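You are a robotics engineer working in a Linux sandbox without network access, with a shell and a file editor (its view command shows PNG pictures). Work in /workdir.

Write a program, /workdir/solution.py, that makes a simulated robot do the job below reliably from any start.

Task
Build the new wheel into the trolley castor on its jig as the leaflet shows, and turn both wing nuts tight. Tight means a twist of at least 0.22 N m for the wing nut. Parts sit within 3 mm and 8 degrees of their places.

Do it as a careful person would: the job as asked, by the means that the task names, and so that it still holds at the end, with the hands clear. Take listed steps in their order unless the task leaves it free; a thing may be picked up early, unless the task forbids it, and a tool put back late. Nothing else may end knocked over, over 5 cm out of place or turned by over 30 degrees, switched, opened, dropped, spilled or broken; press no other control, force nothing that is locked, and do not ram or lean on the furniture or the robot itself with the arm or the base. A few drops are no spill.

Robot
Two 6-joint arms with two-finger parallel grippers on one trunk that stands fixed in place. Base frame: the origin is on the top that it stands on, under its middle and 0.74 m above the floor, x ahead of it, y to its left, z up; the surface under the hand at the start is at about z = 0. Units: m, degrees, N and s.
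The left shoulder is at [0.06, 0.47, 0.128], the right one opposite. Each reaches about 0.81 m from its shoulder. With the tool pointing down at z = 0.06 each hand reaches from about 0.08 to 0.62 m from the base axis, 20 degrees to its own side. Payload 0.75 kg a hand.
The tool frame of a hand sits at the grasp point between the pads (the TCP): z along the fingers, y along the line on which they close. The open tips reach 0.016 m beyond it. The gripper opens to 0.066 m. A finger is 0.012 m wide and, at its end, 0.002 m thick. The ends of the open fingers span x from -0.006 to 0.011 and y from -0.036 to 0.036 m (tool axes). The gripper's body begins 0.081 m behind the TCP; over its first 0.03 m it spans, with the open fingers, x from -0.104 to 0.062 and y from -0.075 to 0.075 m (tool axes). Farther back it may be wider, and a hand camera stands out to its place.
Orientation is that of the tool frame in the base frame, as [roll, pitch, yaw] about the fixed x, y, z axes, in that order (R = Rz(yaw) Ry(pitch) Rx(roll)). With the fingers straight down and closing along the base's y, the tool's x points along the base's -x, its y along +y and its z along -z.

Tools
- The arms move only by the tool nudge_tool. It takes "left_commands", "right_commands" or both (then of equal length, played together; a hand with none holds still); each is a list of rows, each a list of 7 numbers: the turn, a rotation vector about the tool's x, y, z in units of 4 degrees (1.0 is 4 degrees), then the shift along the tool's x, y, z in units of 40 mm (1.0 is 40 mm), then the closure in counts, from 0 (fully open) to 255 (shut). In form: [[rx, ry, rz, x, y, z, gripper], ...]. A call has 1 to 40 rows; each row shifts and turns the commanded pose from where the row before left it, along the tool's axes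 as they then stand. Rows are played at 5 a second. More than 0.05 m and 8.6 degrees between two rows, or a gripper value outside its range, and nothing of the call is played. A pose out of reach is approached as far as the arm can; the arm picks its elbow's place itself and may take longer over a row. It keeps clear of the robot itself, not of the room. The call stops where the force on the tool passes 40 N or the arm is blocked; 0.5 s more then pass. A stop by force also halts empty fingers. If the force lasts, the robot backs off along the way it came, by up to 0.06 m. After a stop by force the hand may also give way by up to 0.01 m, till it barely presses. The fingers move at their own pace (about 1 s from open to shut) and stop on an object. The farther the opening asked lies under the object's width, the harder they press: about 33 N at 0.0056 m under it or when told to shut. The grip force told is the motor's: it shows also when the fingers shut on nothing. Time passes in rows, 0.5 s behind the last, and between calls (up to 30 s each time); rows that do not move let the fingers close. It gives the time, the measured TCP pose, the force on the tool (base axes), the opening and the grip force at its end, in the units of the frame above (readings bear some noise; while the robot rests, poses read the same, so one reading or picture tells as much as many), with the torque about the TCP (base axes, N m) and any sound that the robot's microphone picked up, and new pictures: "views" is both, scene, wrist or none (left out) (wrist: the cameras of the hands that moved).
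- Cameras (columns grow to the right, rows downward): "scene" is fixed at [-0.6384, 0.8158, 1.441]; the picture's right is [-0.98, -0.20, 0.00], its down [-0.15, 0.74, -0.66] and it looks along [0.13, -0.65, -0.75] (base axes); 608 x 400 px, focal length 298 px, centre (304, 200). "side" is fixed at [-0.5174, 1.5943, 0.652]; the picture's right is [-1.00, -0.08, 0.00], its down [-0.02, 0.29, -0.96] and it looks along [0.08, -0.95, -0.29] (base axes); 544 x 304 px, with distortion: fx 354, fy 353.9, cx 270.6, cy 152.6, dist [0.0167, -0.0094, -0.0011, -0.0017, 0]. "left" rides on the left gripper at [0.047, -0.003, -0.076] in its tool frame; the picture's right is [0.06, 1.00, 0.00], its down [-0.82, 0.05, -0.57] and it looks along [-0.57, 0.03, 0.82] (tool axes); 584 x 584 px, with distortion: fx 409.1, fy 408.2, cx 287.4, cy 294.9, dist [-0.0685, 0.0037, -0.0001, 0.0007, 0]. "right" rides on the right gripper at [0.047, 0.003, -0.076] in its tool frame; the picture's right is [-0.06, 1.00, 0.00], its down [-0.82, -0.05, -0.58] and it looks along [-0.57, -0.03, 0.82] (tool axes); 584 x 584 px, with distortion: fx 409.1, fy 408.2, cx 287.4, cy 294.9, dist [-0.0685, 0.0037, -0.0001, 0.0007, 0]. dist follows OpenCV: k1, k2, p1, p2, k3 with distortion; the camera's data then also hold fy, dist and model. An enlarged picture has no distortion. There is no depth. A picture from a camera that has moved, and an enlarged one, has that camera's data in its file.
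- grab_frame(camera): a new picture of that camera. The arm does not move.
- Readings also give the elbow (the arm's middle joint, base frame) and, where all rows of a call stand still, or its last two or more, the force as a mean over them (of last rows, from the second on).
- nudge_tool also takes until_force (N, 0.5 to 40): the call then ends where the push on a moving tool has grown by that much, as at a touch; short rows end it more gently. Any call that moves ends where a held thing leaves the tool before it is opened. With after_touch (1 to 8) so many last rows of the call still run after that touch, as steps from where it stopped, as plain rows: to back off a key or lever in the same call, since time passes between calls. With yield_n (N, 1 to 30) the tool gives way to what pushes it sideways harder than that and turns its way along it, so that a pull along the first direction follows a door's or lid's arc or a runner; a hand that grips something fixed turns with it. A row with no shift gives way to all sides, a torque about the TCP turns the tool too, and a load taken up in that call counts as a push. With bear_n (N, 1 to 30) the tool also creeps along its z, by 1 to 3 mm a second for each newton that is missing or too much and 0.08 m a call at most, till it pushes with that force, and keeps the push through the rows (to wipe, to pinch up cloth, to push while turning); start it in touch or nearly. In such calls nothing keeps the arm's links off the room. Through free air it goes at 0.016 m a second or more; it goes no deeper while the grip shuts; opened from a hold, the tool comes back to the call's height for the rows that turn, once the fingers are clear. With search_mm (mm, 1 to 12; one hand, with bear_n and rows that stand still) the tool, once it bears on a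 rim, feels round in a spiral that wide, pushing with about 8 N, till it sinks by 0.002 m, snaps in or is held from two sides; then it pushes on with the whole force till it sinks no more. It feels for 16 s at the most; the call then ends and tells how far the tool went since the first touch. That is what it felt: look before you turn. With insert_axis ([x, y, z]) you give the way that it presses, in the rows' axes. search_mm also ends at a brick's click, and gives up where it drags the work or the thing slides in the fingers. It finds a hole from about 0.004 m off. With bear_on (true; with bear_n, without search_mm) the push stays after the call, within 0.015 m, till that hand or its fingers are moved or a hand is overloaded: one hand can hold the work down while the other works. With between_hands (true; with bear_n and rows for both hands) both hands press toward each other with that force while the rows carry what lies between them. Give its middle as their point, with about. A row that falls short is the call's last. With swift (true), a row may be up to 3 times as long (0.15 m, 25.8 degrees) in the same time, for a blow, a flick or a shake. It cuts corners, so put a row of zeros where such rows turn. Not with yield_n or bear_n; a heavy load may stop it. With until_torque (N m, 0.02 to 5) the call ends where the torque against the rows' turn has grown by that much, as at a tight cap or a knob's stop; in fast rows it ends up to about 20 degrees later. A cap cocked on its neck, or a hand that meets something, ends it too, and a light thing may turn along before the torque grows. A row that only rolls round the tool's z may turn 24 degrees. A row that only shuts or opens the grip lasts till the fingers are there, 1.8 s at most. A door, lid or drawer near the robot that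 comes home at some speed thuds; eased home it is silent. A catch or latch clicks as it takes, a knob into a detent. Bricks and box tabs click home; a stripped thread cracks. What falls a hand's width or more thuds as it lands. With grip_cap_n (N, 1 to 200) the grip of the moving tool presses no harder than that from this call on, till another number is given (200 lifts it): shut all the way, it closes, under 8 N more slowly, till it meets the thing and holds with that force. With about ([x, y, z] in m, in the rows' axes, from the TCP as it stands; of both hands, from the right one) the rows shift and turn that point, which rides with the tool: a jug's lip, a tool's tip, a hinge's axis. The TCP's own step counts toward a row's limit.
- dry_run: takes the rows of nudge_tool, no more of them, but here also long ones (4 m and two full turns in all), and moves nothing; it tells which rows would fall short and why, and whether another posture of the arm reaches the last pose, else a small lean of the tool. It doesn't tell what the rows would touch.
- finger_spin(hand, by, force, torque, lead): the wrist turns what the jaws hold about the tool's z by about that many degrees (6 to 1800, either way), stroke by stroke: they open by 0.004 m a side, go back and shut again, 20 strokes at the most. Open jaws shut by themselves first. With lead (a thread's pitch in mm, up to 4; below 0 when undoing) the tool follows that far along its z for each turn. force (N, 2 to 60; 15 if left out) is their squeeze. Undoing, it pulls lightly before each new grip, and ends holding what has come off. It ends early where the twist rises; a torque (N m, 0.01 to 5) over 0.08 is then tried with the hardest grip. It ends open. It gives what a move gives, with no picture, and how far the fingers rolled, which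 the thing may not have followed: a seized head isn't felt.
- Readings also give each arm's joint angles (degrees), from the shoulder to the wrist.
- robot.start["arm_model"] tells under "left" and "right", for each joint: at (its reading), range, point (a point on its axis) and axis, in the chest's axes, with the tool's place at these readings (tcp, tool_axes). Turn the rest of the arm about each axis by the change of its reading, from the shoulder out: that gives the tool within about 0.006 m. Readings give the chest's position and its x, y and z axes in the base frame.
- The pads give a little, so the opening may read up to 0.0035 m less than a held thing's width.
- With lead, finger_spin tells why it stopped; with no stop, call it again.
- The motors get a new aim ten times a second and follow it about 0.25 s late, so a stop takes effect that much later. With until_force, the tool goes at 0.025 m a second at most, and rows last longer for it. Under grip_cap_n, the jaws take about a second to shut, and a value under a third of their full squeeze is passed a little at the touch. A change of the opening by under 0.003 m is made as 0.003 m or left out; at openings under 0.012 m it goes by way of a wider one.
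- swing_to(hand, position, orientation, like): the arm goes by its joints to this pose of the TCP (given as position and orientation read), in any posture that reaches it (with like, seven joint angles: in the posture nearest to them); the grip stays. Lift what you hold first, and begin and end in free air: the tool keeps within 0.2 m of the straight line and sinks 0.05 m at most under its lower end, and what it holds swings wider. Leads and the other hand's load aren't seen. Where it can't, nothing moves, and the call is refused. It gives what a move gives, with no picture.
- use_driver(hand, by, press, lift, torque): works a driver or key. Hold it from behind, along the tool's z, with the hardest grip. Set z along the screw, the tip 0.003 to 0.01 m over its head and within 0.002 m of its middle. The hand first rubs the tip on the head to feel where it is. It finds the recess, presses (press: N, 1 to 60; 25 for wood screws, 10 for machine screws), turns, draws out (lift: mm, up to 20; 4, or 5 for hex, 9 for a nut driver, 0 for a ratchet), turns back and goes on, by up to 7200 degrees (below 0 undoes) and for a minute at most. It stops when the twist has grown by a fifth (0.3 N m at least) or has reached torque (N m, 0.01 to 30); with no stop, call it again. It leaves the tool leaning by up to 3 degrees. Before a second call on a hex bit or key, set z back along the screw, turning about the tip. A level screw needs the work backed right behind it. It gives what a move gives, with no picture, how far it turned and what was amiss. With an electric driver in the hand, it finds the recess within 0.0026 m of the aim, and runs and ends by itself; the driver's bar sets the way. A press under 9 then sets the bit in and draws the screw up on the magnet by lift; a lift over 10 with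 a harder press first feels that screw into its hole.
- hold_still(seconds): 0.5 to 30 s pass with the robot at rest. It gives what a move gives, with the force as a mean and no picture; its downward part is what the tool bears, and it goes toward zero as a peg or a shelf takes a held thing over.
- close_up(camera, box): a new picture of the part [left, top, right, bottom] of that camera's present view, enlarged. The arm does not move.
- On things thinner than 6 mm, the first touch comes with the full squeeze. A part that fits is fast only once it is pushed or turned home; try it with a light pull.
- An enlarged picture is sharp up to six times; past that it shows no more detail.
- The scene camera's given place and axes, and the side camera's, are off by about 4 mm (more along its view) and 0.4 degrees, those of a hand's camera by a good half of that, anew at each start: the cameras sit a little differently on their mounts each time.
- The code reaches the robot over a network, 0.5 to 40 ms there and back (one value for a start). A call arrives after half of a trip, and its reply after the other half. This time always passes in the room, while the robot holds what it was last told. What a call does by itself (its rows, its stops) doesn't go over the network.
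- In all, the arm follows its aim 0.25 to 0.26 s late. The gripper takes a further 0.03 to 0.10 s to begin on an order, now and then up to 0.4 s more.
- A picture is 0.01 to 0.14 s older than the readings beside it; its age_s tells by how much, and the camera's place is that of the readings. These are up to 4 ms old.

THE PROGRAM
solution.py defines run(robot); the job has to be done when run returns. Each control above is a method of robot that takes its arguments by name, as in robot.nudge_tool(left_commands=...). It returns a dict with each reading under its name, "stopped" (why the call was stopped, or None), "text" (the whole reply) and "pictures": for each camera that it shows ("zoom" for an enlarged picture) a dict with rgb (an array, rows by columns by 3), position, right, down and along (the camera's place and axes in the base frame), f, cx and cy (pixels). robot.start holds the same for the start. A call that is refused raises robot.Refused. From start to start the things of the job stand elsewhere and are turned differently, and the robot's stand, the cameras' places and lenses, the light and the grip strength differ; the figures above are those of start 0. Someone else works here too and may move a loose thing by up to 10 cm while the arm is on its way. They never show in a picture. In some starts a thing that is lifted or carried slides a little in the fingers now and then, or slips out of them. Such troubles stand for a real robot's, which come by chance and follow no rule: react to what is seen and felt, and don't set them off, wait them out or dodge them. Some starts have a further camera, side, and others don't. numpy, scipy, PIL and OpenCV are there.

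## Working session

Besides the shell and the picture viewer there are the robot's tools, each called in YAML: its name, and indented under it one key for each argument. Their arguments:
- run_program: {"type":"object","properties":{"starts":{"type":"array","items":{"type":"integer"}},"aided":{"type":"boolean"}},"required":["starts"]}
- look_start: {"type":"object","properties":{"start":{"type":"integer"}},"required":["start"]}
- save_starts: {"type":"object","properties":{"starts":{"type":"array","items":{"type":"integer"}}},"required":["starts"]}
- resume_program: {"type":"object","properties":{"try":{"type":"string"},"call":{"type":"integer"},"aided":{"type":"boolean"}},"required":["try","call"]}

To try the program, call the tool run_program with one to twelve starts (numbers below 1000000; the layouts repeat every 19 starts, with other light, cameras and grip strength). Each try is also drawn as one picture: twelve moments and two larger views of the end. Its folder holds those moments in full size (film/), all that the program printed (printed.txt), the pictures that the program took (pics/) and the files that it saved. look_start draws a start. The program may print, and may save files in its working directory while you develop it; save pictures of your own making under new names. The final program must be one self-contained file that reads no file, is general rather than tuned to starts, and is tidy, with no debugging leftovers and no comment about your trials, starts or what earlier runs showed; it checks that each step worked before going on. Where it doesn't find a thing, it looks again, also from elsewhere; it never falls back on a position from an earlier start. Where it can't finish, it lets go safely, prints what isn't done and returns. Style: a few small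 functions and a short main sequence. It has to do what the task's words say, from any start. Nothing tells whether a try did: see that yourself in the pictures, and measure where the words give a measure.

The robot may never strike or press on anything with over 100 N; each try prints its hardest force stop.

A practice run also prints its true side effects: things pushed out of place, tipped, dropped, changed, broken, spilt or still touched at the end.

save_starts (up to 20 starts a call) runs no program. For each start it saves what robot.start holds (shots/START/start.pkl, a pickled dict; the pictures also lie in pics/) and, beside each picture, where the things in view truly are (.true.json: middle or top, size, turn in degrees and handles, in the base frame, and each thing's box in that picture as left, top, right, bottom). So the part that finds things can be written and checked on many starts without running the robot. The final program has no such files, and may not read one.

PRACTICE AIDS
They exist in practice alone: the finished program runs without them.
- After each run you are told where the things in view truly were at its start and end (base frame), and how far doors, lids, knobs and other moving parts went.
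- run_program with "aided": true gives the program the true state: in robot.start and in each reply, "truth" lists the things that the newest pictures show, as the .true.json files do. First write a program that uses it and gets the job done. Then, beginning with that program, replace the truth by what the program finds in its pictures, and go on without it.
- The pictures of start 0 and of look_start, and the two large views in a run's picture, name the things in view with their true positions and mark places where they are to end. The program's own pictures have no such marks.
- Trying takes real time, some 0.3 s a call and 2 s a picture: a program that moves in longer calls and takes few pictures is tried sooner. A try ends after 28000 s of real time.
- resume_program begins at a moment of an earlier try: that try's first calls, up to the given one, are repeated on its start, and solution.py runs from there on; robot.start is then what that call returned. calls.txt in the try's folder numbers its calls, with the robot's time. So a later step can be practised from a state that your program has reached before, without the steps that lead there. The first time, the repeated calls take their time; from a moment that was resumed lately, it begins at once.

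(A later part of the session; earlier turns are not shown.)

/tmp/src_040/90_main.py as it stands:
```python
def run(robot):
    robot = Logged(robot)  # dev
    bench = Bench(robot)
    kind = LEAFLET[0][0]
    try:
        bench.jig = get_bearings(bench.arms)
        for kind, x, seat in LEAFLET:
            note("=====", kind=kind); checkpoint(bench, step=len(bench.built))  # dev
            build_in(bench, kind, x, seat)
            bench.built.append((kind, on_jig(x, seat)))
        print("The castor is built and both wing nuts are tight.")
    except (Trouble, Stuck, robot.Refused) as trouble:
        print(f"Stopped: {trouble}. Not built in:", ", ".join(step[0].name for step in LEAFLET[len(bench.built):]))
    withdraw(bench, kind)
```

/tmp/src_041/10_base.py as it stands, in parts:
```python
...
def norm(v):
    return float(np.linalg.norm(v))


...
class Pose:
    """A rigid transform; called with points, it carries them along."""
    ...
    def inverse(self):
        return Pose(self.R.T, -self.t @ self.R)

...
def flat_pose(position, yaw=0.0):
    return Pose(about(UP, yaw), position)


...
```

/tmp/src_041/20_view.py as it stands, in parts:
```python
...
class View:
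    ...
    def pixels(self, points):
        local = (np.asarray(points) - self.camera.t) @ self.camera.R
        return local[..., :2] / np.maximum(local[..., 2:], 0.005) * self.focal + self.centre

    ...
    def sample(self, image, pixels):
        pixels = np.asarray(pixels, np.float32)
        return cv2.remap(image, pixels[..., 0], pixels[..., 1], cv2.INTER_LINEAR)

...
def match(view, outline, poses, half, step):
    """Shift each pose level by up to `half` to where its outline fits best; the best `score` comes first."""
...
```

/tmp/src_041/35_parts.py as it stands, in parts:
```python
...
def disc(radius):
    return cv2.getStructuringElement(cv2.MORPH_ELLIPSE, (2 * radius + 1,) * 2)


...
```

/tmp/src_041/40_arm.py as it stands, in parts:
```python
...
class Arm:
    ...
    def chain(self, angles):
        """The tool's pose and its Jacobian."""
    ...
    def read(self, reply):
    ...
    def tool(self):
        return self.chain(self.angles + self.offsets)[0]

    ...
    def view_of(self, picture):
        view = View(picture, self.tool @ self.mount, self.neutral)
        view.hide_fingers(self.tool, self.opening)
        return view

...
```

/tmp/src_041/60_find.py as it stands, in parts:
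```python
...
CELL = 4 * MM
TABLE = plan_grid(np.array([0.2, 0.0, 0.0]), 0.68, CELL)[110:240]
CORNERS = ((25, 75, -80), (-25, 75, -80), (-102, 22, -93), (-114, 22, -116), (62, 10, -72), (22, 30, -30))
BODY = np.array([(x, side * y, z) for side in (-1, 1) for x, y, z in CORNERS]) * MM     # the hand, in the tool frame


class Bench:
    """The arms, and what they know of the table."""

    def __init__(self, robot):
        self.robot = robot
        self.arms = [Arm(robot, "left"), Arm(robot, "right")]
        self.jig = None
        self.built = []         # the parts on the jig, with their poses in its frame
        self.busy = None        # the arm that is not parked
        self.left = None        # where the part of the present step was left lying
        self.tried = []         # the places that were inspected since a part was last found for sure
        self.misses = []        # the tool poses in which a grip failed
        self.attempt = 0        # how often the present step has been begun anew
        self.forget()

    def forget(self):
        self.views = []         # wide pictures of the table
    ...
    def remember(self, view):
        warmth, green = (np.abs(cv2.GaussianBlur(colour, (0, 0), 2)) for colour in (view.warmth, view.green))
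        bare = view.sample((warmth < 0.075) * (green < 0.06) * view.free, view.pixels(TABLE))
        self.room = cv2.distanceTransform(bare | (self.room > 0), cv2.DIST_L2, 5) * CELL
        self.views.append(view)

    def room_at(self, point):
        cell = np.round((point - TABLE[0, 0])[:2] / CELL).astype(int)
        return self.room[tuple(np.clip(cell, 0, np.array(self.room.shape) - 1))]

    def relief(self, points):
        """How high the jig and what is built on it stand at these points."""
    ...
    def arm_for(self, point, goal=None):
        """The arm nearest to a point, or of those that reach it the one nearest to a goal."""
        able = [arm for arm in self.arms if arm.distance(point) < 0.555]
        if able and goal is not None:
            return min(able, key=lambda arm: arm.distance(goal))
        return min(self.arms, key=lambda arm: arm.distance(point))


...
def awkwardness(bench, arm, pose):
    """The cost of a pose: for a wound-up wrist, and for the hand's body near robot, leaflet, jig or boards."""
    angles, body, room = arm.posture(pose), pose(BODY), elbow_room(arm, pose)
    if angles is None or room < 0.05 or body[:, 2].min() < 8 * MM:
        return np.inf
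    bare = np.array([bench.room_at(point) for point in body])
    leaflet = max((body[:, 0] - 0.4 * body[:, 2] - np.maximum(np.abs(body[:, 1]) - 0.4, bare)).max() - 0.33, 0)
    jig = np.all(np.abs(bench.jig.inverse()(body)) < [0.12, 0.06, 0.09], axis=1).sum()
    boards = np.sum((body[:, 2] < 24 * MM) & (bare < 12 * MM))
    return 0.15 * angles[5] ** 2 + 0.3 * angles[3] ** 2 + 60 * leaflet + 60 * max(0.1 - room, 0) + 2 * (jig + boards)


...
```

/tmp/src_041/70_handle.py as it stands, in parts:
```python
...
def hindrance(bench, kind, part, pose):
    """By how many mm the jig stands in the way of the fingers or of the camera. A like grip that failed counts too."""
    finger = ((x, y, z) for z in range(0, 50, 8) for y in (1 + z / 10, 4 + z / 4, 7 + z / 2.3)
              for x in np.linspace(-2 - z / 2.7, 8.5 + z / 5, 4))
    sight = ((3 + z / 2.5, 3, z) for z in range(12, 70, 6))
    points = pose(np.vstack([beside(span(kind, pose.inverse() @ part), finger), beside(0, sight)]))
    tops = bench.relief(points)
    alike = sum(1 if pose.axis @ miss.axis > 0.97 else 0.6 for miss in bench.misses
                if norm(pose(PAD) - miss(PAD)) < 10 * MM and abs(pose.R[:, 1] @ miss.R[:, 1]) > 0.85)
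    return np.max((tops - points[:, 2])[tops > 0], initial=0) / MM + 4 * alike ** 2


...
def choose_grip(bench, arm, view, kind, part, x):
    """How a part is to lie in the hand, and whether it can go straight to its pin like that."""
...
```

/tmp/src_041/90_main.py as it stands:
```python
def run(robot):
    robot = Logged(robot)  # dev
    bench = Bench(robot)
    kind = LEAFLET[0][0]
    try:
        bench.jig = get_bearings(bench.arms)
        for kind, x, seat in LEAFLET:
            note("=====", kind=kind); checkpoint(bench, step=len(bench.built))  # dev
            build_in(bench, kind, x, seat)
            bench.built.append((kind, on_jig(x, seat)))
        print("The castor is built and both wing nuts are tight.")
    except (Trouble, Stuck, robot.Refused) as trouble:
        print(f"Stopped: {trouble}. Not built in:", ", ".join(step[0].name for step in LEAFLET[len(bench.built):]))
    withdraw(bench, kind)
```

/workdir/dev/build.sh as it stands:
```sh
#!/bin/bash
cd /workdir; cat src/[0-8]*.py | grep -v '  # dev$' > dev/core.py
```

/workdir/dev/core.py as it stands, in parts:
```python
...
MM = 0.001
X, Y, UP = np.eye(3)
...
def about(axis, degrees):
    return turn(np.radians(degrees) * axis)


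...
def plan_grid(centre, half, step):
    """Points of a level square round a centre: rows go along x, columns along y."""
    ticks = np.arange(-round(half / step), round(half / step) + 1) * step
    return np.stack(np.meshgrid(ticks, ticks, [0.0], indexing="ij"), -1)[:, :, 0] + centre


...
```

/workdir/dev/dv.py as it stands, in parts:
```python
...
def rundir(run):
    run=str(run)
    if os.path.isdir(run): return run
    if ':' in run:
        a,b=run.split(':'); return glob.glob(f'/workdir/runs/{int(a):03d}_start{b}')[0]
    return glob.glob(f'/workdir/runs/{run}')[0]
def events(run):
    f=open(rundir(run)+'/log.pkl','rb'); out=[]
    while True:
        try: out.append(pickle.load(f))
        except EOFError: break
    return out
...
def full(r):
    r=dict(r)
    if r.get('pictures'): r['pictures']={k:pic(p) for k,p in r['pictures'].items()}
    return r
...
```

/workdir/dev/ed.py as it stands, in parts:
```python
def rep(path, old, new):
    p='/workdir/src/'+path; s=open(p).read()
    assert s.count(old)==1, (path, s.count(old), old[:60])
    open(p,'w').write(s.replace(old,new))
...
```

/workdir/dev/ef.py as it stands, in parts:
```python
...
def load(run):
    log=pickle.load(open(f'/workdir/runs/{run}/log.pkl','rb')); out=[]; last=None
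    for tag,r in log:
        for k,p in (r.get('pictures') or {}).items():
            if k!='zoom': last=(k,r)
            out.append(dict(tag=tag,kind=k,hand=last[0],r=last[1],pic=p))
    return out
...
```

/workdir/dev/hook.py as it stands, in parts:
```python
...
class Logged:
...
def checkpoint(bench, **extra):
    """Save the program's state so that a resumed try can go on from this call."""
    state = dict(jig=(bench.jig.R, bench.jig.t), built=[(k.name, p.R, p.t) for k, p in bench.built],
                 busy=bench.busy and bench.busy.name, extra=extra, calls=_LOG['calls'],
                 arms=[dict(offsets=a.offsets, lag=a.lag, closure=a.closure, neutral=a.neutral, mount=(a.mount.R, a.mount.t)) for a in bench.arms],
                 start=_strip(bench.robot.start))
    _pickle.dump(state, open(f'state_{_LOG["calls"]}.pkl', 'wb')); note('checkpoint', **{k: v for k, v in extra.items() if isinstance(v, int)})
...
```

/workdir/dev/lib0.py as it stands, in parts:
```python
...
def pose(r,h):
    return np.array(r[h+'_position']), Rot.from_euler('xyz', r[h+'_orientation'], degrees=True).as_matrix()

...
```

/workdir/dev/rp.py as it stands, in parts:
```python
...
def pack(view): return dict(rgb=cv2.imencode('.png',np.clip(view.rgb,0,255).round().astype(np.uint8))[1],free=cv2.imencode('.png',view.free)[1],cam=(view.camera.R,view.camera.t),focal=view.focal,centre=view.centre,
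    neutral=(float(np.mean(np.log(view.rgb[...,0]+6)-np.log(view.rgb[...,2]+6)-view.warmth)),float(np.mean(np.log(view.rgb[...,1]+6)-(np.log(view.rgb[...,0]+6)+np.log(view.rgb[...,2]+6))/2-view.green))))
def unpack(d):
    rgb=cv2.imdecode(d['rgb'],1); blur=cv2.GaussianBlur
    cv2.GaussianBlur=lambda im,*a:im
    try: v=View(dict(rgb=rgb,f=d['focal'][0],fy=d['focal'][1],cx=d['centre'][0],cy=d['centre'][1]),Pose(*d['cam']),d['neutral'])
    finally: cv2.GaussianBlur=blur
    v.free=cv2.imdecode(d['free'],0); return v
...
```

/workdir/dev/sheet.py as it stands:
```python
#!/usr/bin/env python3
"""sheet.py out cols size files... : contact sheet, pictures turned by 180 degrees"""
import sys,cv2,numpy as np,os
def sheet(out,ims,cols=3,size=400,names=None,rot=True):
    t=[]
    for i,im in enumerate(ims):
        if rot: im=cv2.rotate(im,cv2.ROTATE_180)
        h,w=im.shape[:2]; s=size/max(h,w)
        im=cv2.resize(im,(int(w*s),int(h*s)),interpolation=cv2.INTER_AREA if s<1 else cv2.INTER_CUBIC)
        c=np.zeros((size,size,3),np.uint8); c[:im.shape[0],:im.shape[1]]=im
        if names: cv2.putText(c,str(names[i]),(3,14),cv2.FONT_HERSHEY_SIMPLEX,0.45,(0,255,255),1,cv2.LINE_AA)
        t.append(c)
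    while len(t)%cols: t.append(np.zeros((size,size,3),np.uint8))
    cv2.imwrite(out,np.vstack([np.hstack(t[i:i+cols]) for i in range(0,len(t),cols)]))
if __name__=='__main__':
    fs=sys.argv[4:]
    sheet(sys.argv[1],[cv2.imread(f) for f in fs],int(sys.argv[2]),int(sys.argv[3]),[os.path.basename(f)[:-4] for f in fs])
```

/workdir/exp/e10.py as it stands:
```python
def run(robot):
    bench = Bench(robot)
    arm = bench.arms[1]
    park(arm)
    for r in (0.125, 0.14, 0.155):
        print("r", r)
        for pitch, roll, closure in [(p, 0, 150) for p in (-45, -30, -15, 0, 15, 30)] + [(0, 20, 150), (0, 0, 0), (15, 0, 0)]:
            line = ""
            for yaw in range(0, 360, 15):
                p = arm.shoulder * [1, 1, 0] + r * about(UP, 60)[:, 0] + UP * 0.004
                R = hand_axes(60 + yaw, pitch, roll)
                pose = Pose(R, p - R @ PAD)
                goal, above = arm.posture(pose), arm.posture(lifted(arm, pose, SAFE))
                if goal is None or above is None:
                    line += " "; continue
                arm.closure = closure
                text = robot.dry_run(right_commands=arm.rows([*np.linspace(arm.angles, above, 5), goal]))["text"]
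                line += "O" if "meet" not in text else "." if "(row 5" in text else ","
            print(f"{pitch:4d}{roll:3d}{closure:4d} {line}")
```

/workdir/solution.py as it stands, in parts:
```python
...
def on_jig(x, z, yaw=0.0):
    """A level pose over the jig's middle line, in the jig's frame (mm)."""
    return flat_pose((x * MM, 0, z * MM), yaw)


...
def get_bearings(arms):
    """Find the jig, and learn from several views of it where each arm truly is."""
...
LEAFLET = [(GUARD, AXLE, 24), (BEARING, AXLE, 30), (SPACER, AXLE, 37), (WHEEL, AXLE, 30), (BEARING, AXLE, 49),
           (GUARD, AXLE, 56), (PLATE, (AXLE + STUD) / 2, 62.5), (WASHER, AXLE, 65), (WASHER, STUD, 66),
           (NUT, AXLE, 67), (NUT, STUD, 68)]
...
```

```bash
cd /workdir && cat dev/rp.py; ls -t dev/*.py | head -4; cat dev/$(ls -t dev | grep -E '^[a-z][0-9]+\.py' | head -1) | head -50; grep -n "# dev" src/60_find.py src/70_handle.py src/90_main.py | cut -c1-200; head -40 runs/040_start128/notes.txt | cut -c1-180; ls runs/040_start128 | grep -v jpg
```

```text
"""Replay a run with its own solution.py and keep the inputs of the perception steps: cases(run)."""
from dv import *
import core, types
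def pack(view): return dict(rgb=cv2.imencode('.png',np.clip(view.rgb,0,255).round().astype(np.uint8))[1],free=cv2.imencode('.png',view.free)[1],cam=(view.camera.R,view.camera.t),focal=view.focal,centre=view.centre,
    neutral=(float(np.mean(np.log(view.rgb[...,0]+6)-np.log(view.rgb[...,2]+6)-view.warmth)),float(np.mean(np.log(view.rgb[...,1]+6)-(np.log(view.rgb[...,0]+6)+np.log(view.rgb[...,2]+6))/2-view.green))))
def unpack(d):
    rgb=cv2.imdecode(d['rgb'],1); blur=cv2.GaussianBlur
    cv2.GaussianBlur=lambda im,*a:im
    try: v=View(dict(rgb=rgb,f=d['focal'][0],fy=d['focal'][1],cx=d['centre'][0],cy=d['centre'][1]),Pose(*d['cam']),d['neutral'])
    finally: cv2.GaussianBlur=blur
    v.free=cv2.imdecode(d['free'],0); return v
KINDS={k.name:k for k in (GUARD,BEARING,SPACER,WHEEL,PLATE,WASHER,NUT)}
def cases(run):
    path=rundir(run)+'/cases.pkl'
    if os.path.exists(path): return pickle.load(open(path,'rb'))
    m=types.ModuleType('sol'); exec(open(rundir(run)+'/solution.py').read(),m.__dict__); out=[]
    m.note=lambda *a,**k:None; m.checkpoint=lambda *a,**k:None
    fu,rc=m.follow_up,m.recognise
    def follow_up(view,kind,pose,*a,**k):
        out.append(dict(tag='follow',view=pack(view),kind=kind.name,pose=(pose.R,pose.t),run=run)); return fu(view,kind,pose,*a,**k)
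    def recognise(view,kind,point,half):
        if view.focal[0]>450: out.append(dict(tag='inspect',view=pack(view),kind=kind.name,point=point,run=run))
        return rc(view,kind,point,half)
    m.follow_up,m.recognise=follow_up,recognise
    import io,contextlib
    with contextlib.redirect_stdout(io.StringIO()):
        try: m.run(Replay(run))
        except EOFError as e: pass
    pickle.dump(out,open(path,'wb')); return out
if __name__=='__main__':
    for r in sys.argv[1:]: print(r,[(c['tag'],c['kind'][:5]) for c in cases(r)])
dev/core.py
dev/y2.py
dev/z10.py
dev/z9b.py
"""offline: state of a run at a call -> bench"""
from rp import *
def bench_at(run,call):
    ev=events(run); calls=[e for e in ev if e[0]=='call']
    ck=max(int(os.path.basename(p)[6:-4]) for p in glob.glob(rundir(run)+'/state_*.pkl') if int(os.path.basename(p)[6:-4])<=call)
    st=pickle.load(open(rundir(run)+f'/state_{ck}.pkl','rb'))
    class R: start=full(st['start']); dry_run=staticmethod(lambda **k: {'text':''})
    b=Bench(R); b.jig=Pose(*st['jig']); b.built=[(KINDS[n],Pose(R_,t)) for n,R_,t in st['built']]
    now=[e[2] for e in calls[:call] if 'left_position' in e[2]][-1]
    for arm,a in zip(b.arms,st['arms']):
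        arm.offsets,arm.lag,arm.closure,arm.neutral,arm.mount=a['offsets'],a['lag'],a['closure'],a['neutral'],Pose(*a['mount']); arm.read(now)
    R.grab_frame=staticmethod(lambda camera: full(calls[call-1][2]))
    return b,calls
if __name__=='__main__':
    b,calls=bench_at('23:6',900)
    for n,e in enumerate(calls):
        if n>895 and e[1][0]=='grab_frame' and n<1100:
            b,_=bench_at('23:6',n+1); arm=[a for a in b.arms if a.name==e[1][1]['camera']][0]
            p=sight_jig(arm,b.jig,b.built); print(n+1,arm.name,arm.tool.t.round(2),p and ((p.t*1e3).round(1),round(p.yaw,1),round(p.support,2),p.seen),round(b.jig.yaw,1))
    for run,call in (('23:9',600),('23:10',730)):
        b,_=bench_at(run,call); done=0
        for s in samples(run):
            if s['tag']=='inspect' and s['kind']=='wing nut' and done<2:
                v=unpack(s['view']); part=recognise(v,NUT,s['point'],18*MM,closely=True)
                print(run,s['note'],part and (round(merit(part),2),round(part.tilt)),end=' ')
                if part and merit(part)>0.62 and part.tilt>45:
                    done+=1; held,ready=choose_grip(b,b.arms[1],v,NUT,part,STUD); pose=part@held.inverse()
                    print('lean',180-pose.tilt,'inhand',180-held.tilt,np.degrees(b.arms[1].posture(pose)).round(),end='')
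                print()
src/60_find.py:123:            note("survey", view=view, spot=spot)  # dev
src/60_find.py:164:    sample("strays", view, kind, middle=middle)  # dev
src/60_find.py:173:    note("strays", view=view, best=[(round(s, 2), (p * 1e3).round().tolist()) for s, p in sorted(found, key=lambda f: -f[0])[:5]])  # dev
src/60_find.py:195:    sample("inspect", view, kind, point=point)  # dev
src/60_find.py:197:    note("inspect", view=view, kind=kind, pose=part)  # dev
src/60_find.py:244:            note("spot", at=TABLE.reshape(-1, 3)[worth.argmax()], room=float(bench.room.ravel()[worth.argmax()]))  # dev
src/70_handle.py:128:                note("hindrance", mm=round(hindrance(bench, kind, part, pose)))  # dev
src/70_handle.py:135:    sample("follow", view, kind, pose=pose)  # dev
src/70_handle.py:142:    note("free", view=view, kind=kind, pose=part)  # dev
src/70_handle.py:150:    note("opened", force=arm.force, z=arm.tool.t[2])  # dev
src/70_handle.py:161:    before = part  # dev
src/70_handle.py:165:    note("again", shift=before.step_to(part), support=part.support)  # dev
src/70_handle.py:176:    note("gripped", opening=arm.opening, force=arm.reply[f"{arm.name}_grip_force"])  # dev
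src/70_handle.py:226:        note("grip", arm=arm.name, ready=ready, lean=180 - held.tilt)  # dev
src/90_main.py:2:    robot = Logged(robot)  # dev
src/90_main.py:8:            note("=====", kind=kind); checkpoint(bench, step=len(bench.built))  # dev
[36 83s 228] bearings   seen=['l', 'l', 'l', 'l', 'l', 'l', 'r', 'r', 'r', 'r', 'r', 'r', 'r']
[36 83s 228] ===== thread guard 
[36 83s 228] checkpoint   step=0
[38 86s 236] survey  n001 spot=[270.0, 260.0, 0.0]
[41 89s 246] identify thread guard  at=[288.7, 301.0, 14.8] tilt=0.3 sup=0.84/117
[41 89s 246] inspect thread guard n002 at=[288.7, 301.0, 14.8] tilt=0.3 sup=0.84/117
[41 89s 246] hindrance   mm=0
[41 89s 246] grip   arm=left ready=True lean=0.0
[45 94s 258] free thread guard n003 at=[288.6, 301.0, 14.8] tilt=0.0 sup=0.87/122
[45 94s 258] again   shift=[-0.13, -0.02, -0.07, -0.01, -0.0, -0.04] support=0.87
[46 94s 261] settle   miss=[-0.32, 0.96, -13.37, 1.31, 1.57, -0.07] force=[3.9, -4.4, -1.3]
[47 95s 263] settle   miss=[1.06, -0.1, -10.95, 1.02, 1.28, -0.07] force=[-0.1, -0.9, 1.3]
[48 96s 266] settle   miss=[-0.37, -0.71, -8.27, 1.05, 1.42, -0.07] force=[1.0, -0.4, 2.8]
[49 97s 267] settle   miss=[0.32, -1.18, -3.75, 0.8, 1.05, -0.07] force=[0.7, 0.4, 2.4]
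[50 97s 269] settle   miss=[1.04, -0.12, 0.68, 0.79, 0.47, 0.02] force=[-0.3, -0.9, 3.0]
[51 98s 270] settle   miss=[0.66, -1.28, 1.59, 0.48, 0.41, 0.02] force=[-1.9, 0.9, 1.7]
[52 99s 273] settle   miss=[-0.17, -0.96, 1.58, 0.65, 0.51, 0.02] force=[0.4, 0.3, 1.3]
[53 100s 275] settle   miss=[-0.17, -0.85, 1.58, 0.65, 0.51, 0.02] force=[0.3, -0.9, 1.4]
[54 101s 281] gripped   opening=56.3 force=21.9
[59 110s 312] free thread guard n004 at=[310.2, -20.4, 89.7] tilt=0.6 sup=0.84/106
[59 110s 312] held   shift=[0.35, 0.21, -0.36, 0.0, 0.01, 0.13] support=0.84
[59 110s 312] tip  n005 shift=[-0.03, 0.4, -0.0] at=[335.7, 4.5, 82.0] tilt=0.0 sup=1.00/37
[60 112s 318] settle   miss=[-0.75, 1.14, -22.22, 1.19, 0.16, 0.12] force=[5.9, -10.7, 0.7]
[61 113s 322] settle   miss=[0.34, -1.31, -16.46, 0.66, -0.15, 0.13] force=[1.1, -2.5, 1.2]
[62 113s 324] settle   miss=[1.09, -1.03, -16.35, 0.66, -0.3, -0.27] force=[-4.9, 7.6, -1.4]
[63 114s 327] settle   miss=[-0.35, 0.67, -16.61, 0.98, 0.24, -0.07] force=[2.6, -3.6, 1.2]
[64 115s 329] settle   miss=[0.57, -0.98, -14.97, 0.34, 0.23, 0.14] force=[-4.1, 5.8, -1.5]
[65 116s 331] settle   miss=[0.57, -1.02, -14.57, 0.2, 0.24, 0.14] force=[-3.9, 7.0, -0.2]
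[66 116s 333] settle   miss=[0.04, 0.58, -14.4, 0.64, 0.34, 0.03] force=[-3.5, 4.3, 0.4]
[67 117s 336] settle   miss=[0.1, 0.52, -10.97, 0.41, 0.15, 0.04] force=[-4.2, 8.2, -1.8]
[68 118s 339] settle   miss=[0.2, 0.48, -10.86, 0.27, 0.16, 0.04] force=[-5.8, 9.2, -1.6]
[69 119s 341] settle   miss=[0.2, 0.48, -10.86, 0.27, 0.16, 0.04] force=[-4.3, 5.9, -1.1]
[70 119s 345] settle   miss=[-0.86, 0.47, -9.58, 0.22, 0.38, 0.14] force=[-1.9, 4.4, 0.7]
[71 120s 348] settle   miss=[-0.42, 0.67, -9.26, 0.2, 0.24, 0.14] force=[-6.3, 8.5, 2.1]
[72 121s 351] settle   miss=[-0.38, 0.58, -4.94, -0.09, 0.12, 0.14] force=[-2.1, 2.9, -0.3]
[73 122s 353] settle   miss=[-0.21, 0.29, -1.5, -0.4, -0.14, 0.14] force=[-2.6, 3.6, -0.2]
[74 122s 355] settle   miss=[-0.17, 0.31, 2.13, -0.69, -0.26, 0.15] force=[-2.1, 4.1, -0.5]
[75 124s 359] opened   force=[0.3, -0.2, 0.2] z=82.15
[78 126s 365] tip  n006 shift=[0.41, 0.35, -0.0] at=[336.1, 4.9, 82.0] tilt=0.0 sup=1.00/37
[78 126s 365] placed thread guard n007 high=-0.88 at=[336.3, 4.6, 23.1] tilt=1.6 sup=0.78/90
calls.txt
film
film.png
log.pkl
notes.txt
pics
printed.txt
samples.pkl
solution.py
state_147.pkl
state_202.pkl
state_247.pkl
state_322.pkl
state_357.pkl
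state_36.pkl
state_398.pkl
state_433.pkl
state_484.pkl
state_78.pkl
state_820.pkl
```

```bash
cd /workdir && cat dev/dv.py | head -60; cat > dev/lf1.py <<'EOF'
"""offline: leaflet movement in logged runs, and the survey views / grips for the foot-line test"""
from rp import *
import re
out=[]
for d in sorted(glob.glob('/workdir/runs/03[5-9]_*')+glob.glob('/workdir/runs/040_*')):
    if not os.path.exists(d+'/log.pkl') or not os.path.exists(d+'/notes.txt'): continue
    a,b=re.match(r'.*/(\d+)_start(\d+)',d).groups(); run=f'{int(a)}:{b}'
    ev=events(run); calls=[e for e in ev if e[0]=='call']
    if any(e[0]=='origin' for e in ev): continue
    L=[(n,t['centre'],t['yaw']) for n,e in enumerate([ev[0]]+calls) for t in (e[2].get('truth') or []) if t['name']=='castor leaflet']
    if not L: continue
    sts=sorted(glob.glob(d+'/state_*.pkl'))
    if not sts: continue
    st=pickle.load(open(sts[0],'rb'))
    class R: start=full(st['start'])
    bn=Bench(R)
    for arm,a in zip(bn.arms,st['arms']): arm.offsets,arm.neutral,arm.mount=a['offsets'],a['neutral'],Pose(*a['mount'])
    def at(n):
        now=[e[2] for e in calls[:n] if 'left_position' in e[2]][-1]
        for arm in bn.arms: arm.read(now)
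    seq=[]
    for l in open(d+'/notes.txt'):
        m=re.match(r'\[(\d+) \S+ \S+\] (\S+) (.*)',l)
        if not m: continue
        n=int(m[1])
        if m[2]=='survey':
            at(n); cam=calls[n-1][1][1]['camera']; arm=[a for a in bn.arms if a.name==cam][0]
            seq.append(('view',n,pack(arm.view_of(full(calls[n-1][2])['pictures'][cam]))))
        elif m[2]=='=====': kind=m[3].strip()
        elif m[2]=='grip': info=m[3]
        elif m[2]=='gripped':
            at(n); arm=bn.arms['right_commands' in calls[n-1][1][1]]
            seq.append(('grip',n,(kind,info.strip(),arm.tool.R,arm.tool.t)))
    print(run,'leaflet moved',round(1e3*max(norm(np.subtract(c,L[0][1])) for _,c,_ in L)),'mm; yaw',L[0][2],L[-1][2],len(seq),flush=True)
    out.append(dict(run=run,leaflet=L[0][1:],jig=st['jig'],seq=seq))
pickle.dump(out,open('/tmp/leaf.pkl','wb'))
EOF
dev/build.sh; cd dev && timeout 560 python3 lf1.py
```

```text
import sys,pickle; sys.path.insert(0,'/workdir/dev')
from core import *
from sheet import sheet
np.set_printoptions(suppress=True,linewidth=200)
def cam_of(p): return Pose(squared_up(np.stack([p['right'],p['down'],p['along']],1)),p['position'])
def tool_of(r,h): return Pose(Rotation.from_euler('xyz',r[h+'_orientation'],degrees=True).as_matrix(),r[h+'_position'])
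def show(view,outline=None,pose=None,im=None,col=(0,255,0),gam=1.0,s=1):
    if im is None:
        im=(255*(np.clip(view.rgb[...,::-1],0,255)/255)**gam).astype(np.uint8).copy()
        im[(cv2.morphologyEx(view.free,cv2.MORPH_GRADIENT,np.ones((2,2)))>0)]=(255,0,255)
        if s!=1: im=cv2.resize(im,None,fx=s,fy=s,interpolation=cv2.INTER_CUBIC)
    if outline is not None and pose is not None:
        e=outline(pose.inverse()(view.camera.t)/MM)*MM
        for q in view.pixels(pose(e[:,:3])):
            if np.all(np.abs(q)<3000): cv2.circle(im,tuple(int(round(((x+0.5)*s-0.5)*16)) for x in q),14,col,-1,cv2.LINE_AA,4)
    return im

import glob,os
def rundir(run):
    run=str(run)
    if os.path.isdir(run): return run
    if ':' in run:
        a,b=run.split(':'); return glob.glob(f'/workdir/runs/{int(a):03d}_start{b}')[0]
    return glob.glob(f'/workdir/runs/{run}')[0]
def events(run):
    f=open(rundir(run)+'/log.pkl','rb'); out=[]
    while True:
        try: out.append(pickle.load(f))
        except EOFError: break
    return out
def pic(p):
    p=dict(p); p['rgb']=cv2.imdecode(p['png'],cv2.IMREAD_COLOR); return p
def full(r):
    r=dict(r)
    if r.get('pictures'): r['pictures']={k:pic(p) for k,p in r['pictures'].items()}
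    return r
def bgr(p): return np.ascontiguousarray(p['rgb'][...,::-1])

class Replay:
    """Plays the logged replies back in their order."""
    class Refused(Exception): pass
    def __init__(s,run,upto=None):
        s.ev=events(run); s.start=full(s.ev[0][2]); s.calls=[e for e in s.ev if e[0] in('call','refused')]; s.i=0
    def __getattr__(s,name):
        def call(**kw):
            if s.i>=len(s.calls): raise EOFError('log ended')
            e=s.calls[s.i]; s.i+=1
            if e[1][0]!=name: raise EOFError(f'call {s.i}: log has {e[1][0]}, program asks {name}')
            if e[0]=='refused': raise s.Refused(e[2])
            return full(e[2])
        return call
def marks(ev,tag): return [e[2] for e in ev if e[0]=='mark' and e[1]==tag]
def all_truth(ev):
    seen={}
    for e in ev:
        if e[0] in('start','call'):
            for t in e[2].get('truth') or []: seen[(t['name'],tuple(t['centre']))]=t
    return list(seen.values())
def locate(v,c,rings,z,half=25,step=0.25):
    g=plan_grid(np.array(c)+z*MM*UP,half*MM+max(rings)*MM,step*MM); im=v.sample(v.tone,v.pixels(g))
35:100 leaflet moved 0 mm; yaw -89.0 -89.0 19
35:101 leaflet moved 0 mm; yaw -83.0 -83.0 24
35:104 leaflet moved 0 mm; yaw -89.0 -89.0 24
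35:105 leaflet moved 0 mm; yaw -86.0 -86.0 27
35:111 leaflet moved 0 mm; yaw -89.0 -89.0 22
35:93 leaflet moved 0 mm; yaw -89.0 -89.0 30
35:94 leaflet moved 0 mm; yaw -92.0 -92.0 17
35:95 leaflet moved 0 mm; yaw -88.0 -88.0 19
35:96 leaflet moved 0 mm; yaw -91.0 -91.0 19
35:97 leaflet moved 0 mm; yaw -86.0 -86.0 20
35:98 leaflet moved 0 mm; yaw -91.0 -91.0 19
35:99 leaflet moved 0 mm; yaw -86.0 -86.0 22
36:102 leaflet moved 0 mm; yaw -92.0 -92.0 19
36:103 leaflet moved 0 mm; yaw -86.0 -86.0 21
36:106 leaflet moved 0 mm; yaw -94.0 -94.0 18
36:107 leaflet moved 0 mm; yaw -95.0 -95.0 33
36:108 leaflet moved 0 mm; yaw -92.0 -92.0 20
36:109 leaflet moved 0 mm; yaw -98.0 -98.0 19
36:110 leaflet moved 0 mm; yaw -97.0 -97.0 20
36:112 leaflet moved 0 mm; yaw -89.0 -89.0 24
36:113 leaflet moved 0 mm; yaw -92.0 -92.0 15
36:114 leaflet moved 0 mm; yaw -88.0 -88.0 20
36:123 leaflet moved 0 mm; yaw -89.0 -89.0 26
36:124 leaflet moved 0 mm; yaw -86.0 -86.0 25
38:115 leaflet moved 8 mm; yaw -91.0 -93.0 39
38:116 leaflet moved 0 mm; yaw -86.0 -86.0 56
38:117 leaflet moved 0 mm; yaw -91.0 -91.0 12
38:118 leaflet moved 0 mm; yaw -86.0 -86.0 44
38:119 leaflet moved 0 mm; yaw -89.0 -89.0 37
38:120 leaflet moved 0 mm; yaw -83.0 -83.0 45
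38:121 leaflet moved 0 mm; yaw -92.0 -92.0 33
38:122 leaflet moved 0 mm; yaw -86.0 -86.0 57
38:125 leaflet moved 0 mm; yaw -94.0 -94.0 69
38:126 leaflet moved 0 mm; yaw -95.0 -95.0 40
38:127 leaflet moved 0 mm; yaw -92.0 -92.0 33
38:130 leaflet moved 0 mm; yaw -89.0 -89.0 31
40:128 leaflet moved 13 mm; yaw -98.0 -96.0 25
40:129 leaflet moved 0 mm; yaw -97.0 -97.0 21
40:131 leaflet moved 0 mm; yaw -89.0 -89.0 22
40:132 leaflet moved 0 mm; yaw -92.0 -92.0 17
40:133 leaflet moved 0 mm; yaw -88.0 -88.0 21
40:134 leaflet moved 0 mm; yaw -91.0 -91.0 17
40:135 leaflet moved 0 mm; yaw -86.0 -86.0 22
40:136 leaflet moved 0 mm; yaw -91.0 -91.0 17
40:137 leaflet moved 0 mm; yaw -86.0 -86.0 22
40:138 leaflet moved 0 mm; yaw -89.0 -89.0 20
40:139 leaflet moved 0 mm; yaw -83.0 -83.0 25
40:142 leaflet moved 0 mm; yaw -89.0 -89.0 20
```

```bash
cd /workdir && cat > dev/lf2.py <<'EOF'
from rp import *
D=pickle.load(open('/tmp/leaf.pkl','rb'))
def true_pen(leaflet,pts,slope=0.53):
    c,yaw=leaflet; P=flat_pose([c[0],c[1],0],yaw+90).inverse()(pts)
    pen=P[:,0]+0.0965-slope*P[:,2]
    return np.minimum(pen,0.21-np.abs(P[:,1])).max()
def wood_of(view):
    warmth,green=(cv2.GaussianBlur(c,(0,0),2) for c in (view.warmth,view.green))
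    px=view.pixels(TABLE)
    wood=view.sample((warmth>-0.075)*(np.abs(green)<0.06)*view.free,px)
    return cv2.morphologyEx(wood,cv2.MORPH_OPEN,disc(3)),view.sample(view.free,px)
if __name__=='__main__':
  ims=[]
  for d in D:
    for s in d['seq']:
        if s[0]=='grip':
            k,info,R,t=s[2]; p=true_pen(d['leaflet'],Pose(R,t)(BODY))
            if p>-0.02: print(d['run'],s[1],k,info,t.round(3),'true pen',round(p*1e3))
    if d['run'][:2] in('40','36'):
        W=np.zeros(TABLE.shape[:2],np.uint8);S=W.copy()
        for s in d['seq']:
            if s[0]=='view':
                w,f=wood_of(unpack(s[2])); W|=w;S|=f
        im=np.dstack([S*110,S*60+W*150,W*220]).astype(np.uint8)
        c,yaw=d['leaflet']; q=flat_pose([c[0],c[1],0],yaw+90)(np.array([(0.1,-.21,0),(-.0965,-.21,0),(-.0965,.21,0),(.1,.21,0)]))
        cv2.polylines(im,[np.round((q-TABLE[0,0])[:,1::-1]/CELL).astype(np.int32)],False,(0,0,255),1)
        im=im[::-1,::-1].copy(); cv2.putText(im,d['run'],(2,120),0,0.4,(255,255,255)); ims.append(cv2.copyMakeBorder(im,1,1,1,1,0,value=(255,255,255)))
  cv2.imwrite('/workdir/pics/leafmap.png',np.vstack([np.hstack(ims[i:i+4]) for i in range(0,24,4)]))
EOF
cd dev && python3 lf2.py
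```

```text
35:111 178 brass spacer arm=left ready=False lean=115.1 [0.447 0.31  0.017] true pen -8
38:125 347 bearing arm=left ready=True lean=0.0 [0.348 0.26  0.018] true pen -14
```

View /workdir/pics/leafmap.png

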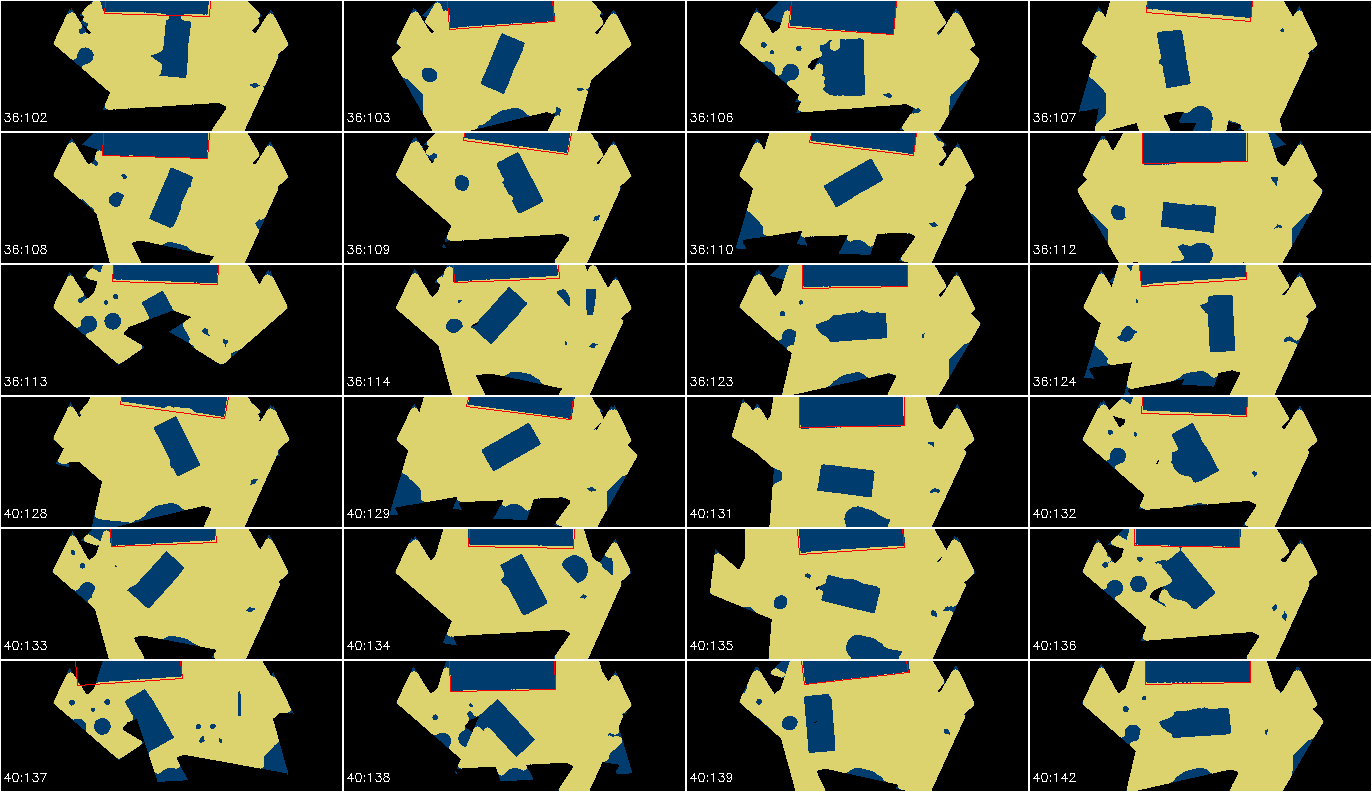

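```bash
cd /workdir && cat > dev/lf3.py <<'EOF'
from lf2 import *
import re
for d in D:
    run=d['run']; ev=events(run); calls=[e for e in ev if e[0]=='call']
    st=pickle.load(open(sorted(glob.glob(rundir(run)+'/state_*.pkl'))[0],'rb'))
    class R: start=full(st['start'])
    bn=Bench(R)
    for arm,a in zip(bn.arms,st['arms']): arm.offsets=a['offsets']
    notes=[(int(m[1]),m[2]) for m in (re.match(r'\[(\d+) \S+ \S+\] (.*)',l) for l in open(rundir(run)+'/notes.txt')) if m]
    pens=[];last=None
    for n,e in enumerate(calls,1):
        for t in e[2].get('truth') or []:
            if t['name']=='castor leaflet':
                if last and t['centre']!=last[1]: print(run,'moved between calls',last[0],n,last[1],t['centre'])
                last=(n,t['centre'])
        if e[1][0]=='nudge_tool':
            arm=bn.arms['right_commands' in e[1][1]]; before=arm.angles; arm.read(e[2])
            rows=len(e[1][1][arm.name+'_commands'])
            a,b=arm.chain(before+arm.offsets)[0],arm.tool
            ps=[(true_pen(d['leaflet'],Pose(arm.chain(before+s*(arm.angles-before)+arm.offsets)[0].R,a.t+s*(b.t-a.t))(BODY)),s) for s in np.linspace(1,0,rows,endpoint=False)]
            pens.append((*max(ps),n,arm.name,b.t.round(3),round(180-b.tilt)))
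    pens.sort(key=lambda p:-p[0])
    for p in pens[:2]:
        if p[0]>-0.022 or run in('38:115','40:128'): print('  ',run,'pen',round(p[0]*1e3),'share',round(p[1],2),*p[2:],[t[:40] for k,t in notes if k>=p[2]][:1],flush=True)
EOF
cd dev && timeout 570 python3 lf3.py
```

```text
   35:111 pen -8 share 1.0 178 left [0.447 0.31  0.017] 27 ['gripped   opening=12.4 force=33.2']
   35:111 pen -9 share 0.12 179 left [0.444 0.314 0.032] 26 ['settle   miss=[-0.51, 1.21, -13.61, 1.85']
38:115 moved between calls 361 362 [0.502, -0.028, 0.133] [0.509, -0.031, 0.133]
   38:115 pen 7 share 1.0 362 left [0.454 0.235 0.066] 0 ['identify bearing  at=[447.8, 238.5, 7.4]']
   38:115 pen -4 share 0.33 364 left [0.453 0.235 0.129] 0 ['survey  n049 spot=[120.0, 180.0, 0.0]']
   38:125 pen -9 share 1.0 335 left [0.352 0.263 0.06 ] 0 ['identify bearing  at=[351.9, 261.8, 0.9]']
   38:125 pen -14 share 1.0 347 left [0.348 0.26  0.018] 1 ['gripped   opening=20.8 force=32.2']
40:128 moved between calls 571 572 [0.516, -0.017, 0.133] [0.519, -0.013, 0.133]
40:128 moved between calls 824 825 [0.519, -0.013, 0.133] [0.526, -0.011, 0.133]
40:128 moved between calls 826 827 [0.526, -0.011, 0.133] [0.527, -0.011, 0.133]
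   40:128 pen 11 share 1.0 572 right [ 0.417 -0.204  0.079] 0 ['identify wing nut  at=[432.0, -210.8, 40']
   40:128 pen 11 share 1.0 825 right [ 0.415 -0.202  0.084] 1 ['identify wing nut  at=[416.7, -192.2, 0.']
```

```bash
cd /workdir && cp dev/core.py /tmp/core_old.py && python3 - <<'EOF'
import sys; sys.path.insert(0,'dev')
from ed import *
rep('60_find.py','''     # the hand, in the tool frame
''','''     # the hand, in the tool frame
SLANT = 0.53        # how far the leaflet leans back for its height


def map_value(cells, points):
    """What a map of the table holds under these points."""
    index = np.round((points - TABLE[0, 0])[..., :2] / CELL).astype(int)
    return cells[tuple(np.clip(index, 0, np.array(cells.shape) - 1).T)]


def leaflet_map(wood, seen):
    """How deep each cell lies in the leaflet's place, which begins where the wood is seen to end."""
    def farthest(cells):
        return np.max(TABLE[..., 0] * cv2.morphologyEx(np.uint8(cells), cv2.MORPH_OPEN, disc(3)), 0)

    foot = np.maximum(farthest(wood), 0.35)
    behind = (TABLE[..., 0] > foot) & (farthest(seen > wood) > foot + 20 * MM)
    return cv2.distanceTransform(cv2.dilate(np.uint8(behind), disc(4)), cv2.DIST_L2, 5) * CELL
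''')
rep('60_find.py','''        self.forget()

    def forget''','''        self.wood, self.seen = np.zeros((2, *TABLE.shape[:2]), np.uint8)        # cells seen as wood, and seen at all
        self.leaflet = leaflet_map(self.wood, self.seen)
        self.forget()

    def forget''')
rep('60_find.py','''        warmth, green = (np.abs(cv2.GaussianBlur(colour, (0, 0), 2)) for colour in (view.warmth, view.green))
        bare = view.sample((warmth < 0.075) * (green < 0.06) * view.free, view.pixels(TABLE))
        self.room = cv2.distanceTransform(bare | (self.room > 0), cv2.DIST_L2, 5) * CELL
        self.views.append(view)

    def room_at(self, point):
        cell = np.round((point - TABLE[0, 0])[:2] / CELL).astype(int)
        return self.room[tuple(np.clip(cell, 0, np.array(self.room.shape) - 1))]
''','''        warmth, green = (cv2.GaussianBlur(colour, (0, 0), 2) for colour in (view.warmth, view.green))
        wood = (warmth > -0.075) * (np.abs(green) < 0.06) * view.free
        masks = wood * (warmth < 0.075), wood, view.free
        bare, wood, seen = (view.sample(mask, view.pixels(TABLE)) for mask in masks)
        self.room = cv2.distanceTransform(bare | (self.room > 0), cv2.DIST_L2, 5) * CELL
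        self.wood, self.seen = self.wood | wood, self.seen | seen
        self.leaflet = leaflet_map(self.wood, self.seen)
        self.views.append(view)

    def overhang(self, pose):
        """How far the hand's body reaches into the leaflet, or into the margin round it."""
        body = pose(BODY)
        return map_value(self.leaflet, body - SLANT * body[:, 2:] * X).max()
''')
rep('60_find.py','''    bare = np.array([bench.room_at(point) for point in body])
''','''    bare = map_value(bench.room, body)
''')
rep('60_find.py','''.max() - 0.33, 0)
''','''.max() - 0.33, 0)
    leaflet += 10 * bench.overhang(pose)
''')
rep('70_handle.py','''    """By how many mm the jig stands in the way of the fingers or of the camera. A like grip that failed counts too."""
''','''    """By how many mm jig and leaflet stand in the way of hand and camera. A like grip that failed counts too."""
''')
rep('70_handle.py','''    return np.max((tops - points[:, 2])[tops > 0], initial=0) / MM + 4 * alike ** 2
''','''    return np.max((tops - points[:, 2])[tops > 0], initial=bench.overhang(pose)) / MM + 4 * alike ** 2
''')
EOF
grep -n "room_at" src/*.py; grep -n "def disc" -A3 src/*.py; dev/build.sh
cat > dev/lf4.py <<'EOF'
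"""old and new grip choice for toppled nuts in front of the leaflet; and the overhang of the logged grips"""
from lf2 import *
import importlib.util
sp=importlib.util.spec_from_file_location('old','/tmp/core_old.py'); old=importlib.util.module_from_spec(sp); sp.loader.exec_module(old)
rng=np.random.default_rng(0); res=[]
for m in (old,core): m.clutter=lambda *a:(lambda pose:0)
for d in D:
    run=d['run']; st=pickle.load(open(sorted(glob.glob(rundir(run)+'/state_*.pkl'))[0],'rb'))
    class R: start=full(st['start']); dry_run=staticmethod(lambda **k:{'text':''})
    bs=[m.Bench(R) for m in (old,core)]
    for b,m in zip(bs,(old,core)): b.jig=m.Pose(*d['jig'])
    for s in d['seq']:
        if s[0]=='view':
            v=unpack(s[2]); [b.remember(v) for b in bs]; assert (bs[0].room==bs[1].room).all()
        else:
            k,info,R_,t=s[2]; o=bs[1].overhang(Pose(R_,t))
            if o>0: print(run,k,info,t.round(3),'overhang',round(o*1e3),'true',round(1e3*true_pen(d['leaflet'],Pose(R_,t)(BODY))),flush=True)
    c,yaw=d['leaflet']
    for _ in range(2):
        p=flat_pose([c[0],c[1],0],yaw+90)([-0.0965-rng.uniform(0.02,0.09),rng.uniform(-.25,.25),0])
        if bs[1].relief(plan_grid(p,0.025,0.004)).max()>0: continue
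        Rn=about(UP,rng.uniform(0,360))@about(X,110); row=[]
        for b,m in zip(bs,(old,core)):
            part=m.Pose(Rn,p+[0,0,0.009]); arm=b.arm_for(p)
            try:
                held,ready=m.choose_grip(b,arm,None,m.NUT,part,m.STUD); pose=part@held.inverse()
                row.append(round(1e3*true_pen(d['leaflet'],pose(BODY))))
            except m.Trouble: row.append(np.nan)
        res.append(row)
        if not max(row)<0: print('   nut',run,p.round(3),row,flush=True)
res=np.array(res); print(len(res),'touch old/new',(res>0).sum(0),'over 20 mm',(res>20).sum(0),'unreachable',np.isnan(res).sum(0))
EOF
cd dev && timeout 570 python3 lf4.py
```

```text
src/35_parts.py:219:def disc(radius):
src/35_parts.py-220-    return cv2.getStructuringElement(cv2.MORPH_ELLIPSE, (2 * radius + 1,) * 2)
src/35_parts.py-221-
src/35_parts.py-222-
   nut 35:104 [0.364 0.123 0.   ] [58, -25]
   nut 35:105 [0.324 0.04  0.   ] [23, -12]
35:111 brass spacer arm=left ready=False lean=115.1 [0.447 0.31  0.017] overhang 4 true -8
   nut 35:96 [0.362 0.17  0.   ] [39, -23]
   nut 35:97 [ 0.371 -0.061  0.   ] [61, -24]
   nut 35:98 [0.359 0.205 0.   ] [103, -27]
   nut 35:98 [0.383 0.008 0.   ] [0, -39]
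   nut 35:99 [0.366 0.204 0.   ] [138, -21]
   nut 36:108 [0.319 0.283 0.   ] [53, -64]
   nut 36:109 [0.425 0.179 0.   ] [29, -9]
   nut 36:112 [0.323 0.039 0.   ] [32, -23]
   nut 36:114 [ 0.395 -0.047  0.   ] [8, -13]
   nut 36:124 [ 0.383 -0.164  0.   ] [75, -12]
   nut 38:115 [ 0.344 -0.131  0.   ] [34, -5]
   nut 38:116 [0.316 0.192 0.   ] [71, -38]
   nut 38:117 [0.363 0.261 0.   ] [23, -17]
   nut 38:118 [ 0.334 -0.084  0.   ] [42, -24]
   nut 38:118 [0.364 0.241 0.   ] [140, -38]
   nut 38:119 [0.286 0.266 0.   ] [57, -31]
   nut 38:119 [ 0.283 -0.176  0.   ] [44, -43]
   nut 38:120 [ 0.346 -0.101  0.   ] [90, -51]
   nut 38:125 [0.297 0.25  0.   ] [32, -48]
   nut 38:130 [0.396 0.195 0.   ] [12, -1]
   nut 40:128 [0.4   0.086 0.   ] [85, -9]
   nut 40:129 [ 0.324 -0.169  0.   ] [28, -11]
   nut 40:131 [0.335 0.133 0.   ] [69, -17]
   nut 40:134 [0.365 0.08  0.   ] [19, -13]
   nut 40:134 [0.353 0.119 0.   ] [29, -23]
   nut 40:135 [0.319 0.262 0.   ] [71, -34]
   nut 40:137 [0.315 0.368 0.   ] [3, 9]
   nut 40:142 [0.343 0.156 0.   ] [115, -18]
75 touch old/new [29  1] over 20 mm [25  0] unreachable [0 0]
```

save_starts:
  starts: [950]

```text
shots/950: start.pkl, pics/000_scene.true.json, pics/000_right.true.json, pics/000_left.true.json, pics/000_side.true.json
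```

```bash
cd /workdir && dev/build.sh && cat src/[0-8]*.py dev/hook.py > solution.py && cat >> solution.py <<'EOF'


def run(robot):
    robot = Logged(robot); now = robot.start
    robot.start = _pickle.load(open('/workdir/shots/950/start.pkl', 'rb'))
    bench = Bench(robot)
    for arm in bench.arms: arm.read(now)
    bench.jig = get_bearings(bench.arms)
    bench.built = [(k, on_jig(x, z)) for k, x, z in LEAFLET[:10]]; bench.busy = bench.arms[0]
    checkpoint(bench, step=10)
EOF
grep -n -E "close_up|grab_frame" runs/041_start950/calls.txt | awk '{print $1}' | cut -d: -f1 > /tmp/cn; ls runs/041_start950/pics/*.png | xargs -n1 basename | sort -n | tail -n +5 > /tmp/pn; paste /tmp/cn /tmp/pn | awk '$1>690 && $1<1025' | tr '\n' ';'
```

```text
691	743_right.png;694	746_zoom.png;698	751_zoom.png;712	765_zoom.png;734	787_zoom.png;736	789_zoom.png;740	794_left.png;744	798_zoom.png;747	801_left.png;749	803_zoom.png;751	805_zoom.png;754	809_right.png;757	812_zoom.png;760	815_zoom.png;763	818_left.png;766	821_zoom.png;770	825_right.png;773	828_left.png;776	831_zoom.png;780	836_right.png;783	839_left.png;786	842_zoom.png;791	847_right.png;794	850_left.png;797	853_right.png;800	856_left.png;803	860_right.png;807	864_zoom.png;816	873_zoom.png;841	898_zoom.png;844	901_zoom.png;859	917_zoom.png;870	928_zoom.png;906	965_zoom.png;935	994_zoom.png;994	1055_zoom.png;997	1058_left.png;1000	1061_zoom.png;1004	1065_right.png;1006	1067_right.png;1008	1069_right.png;1012	1073_zoom.png;1016	1077_right.png;1018	1079_right.png;1021	1082_zoom.png;
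```

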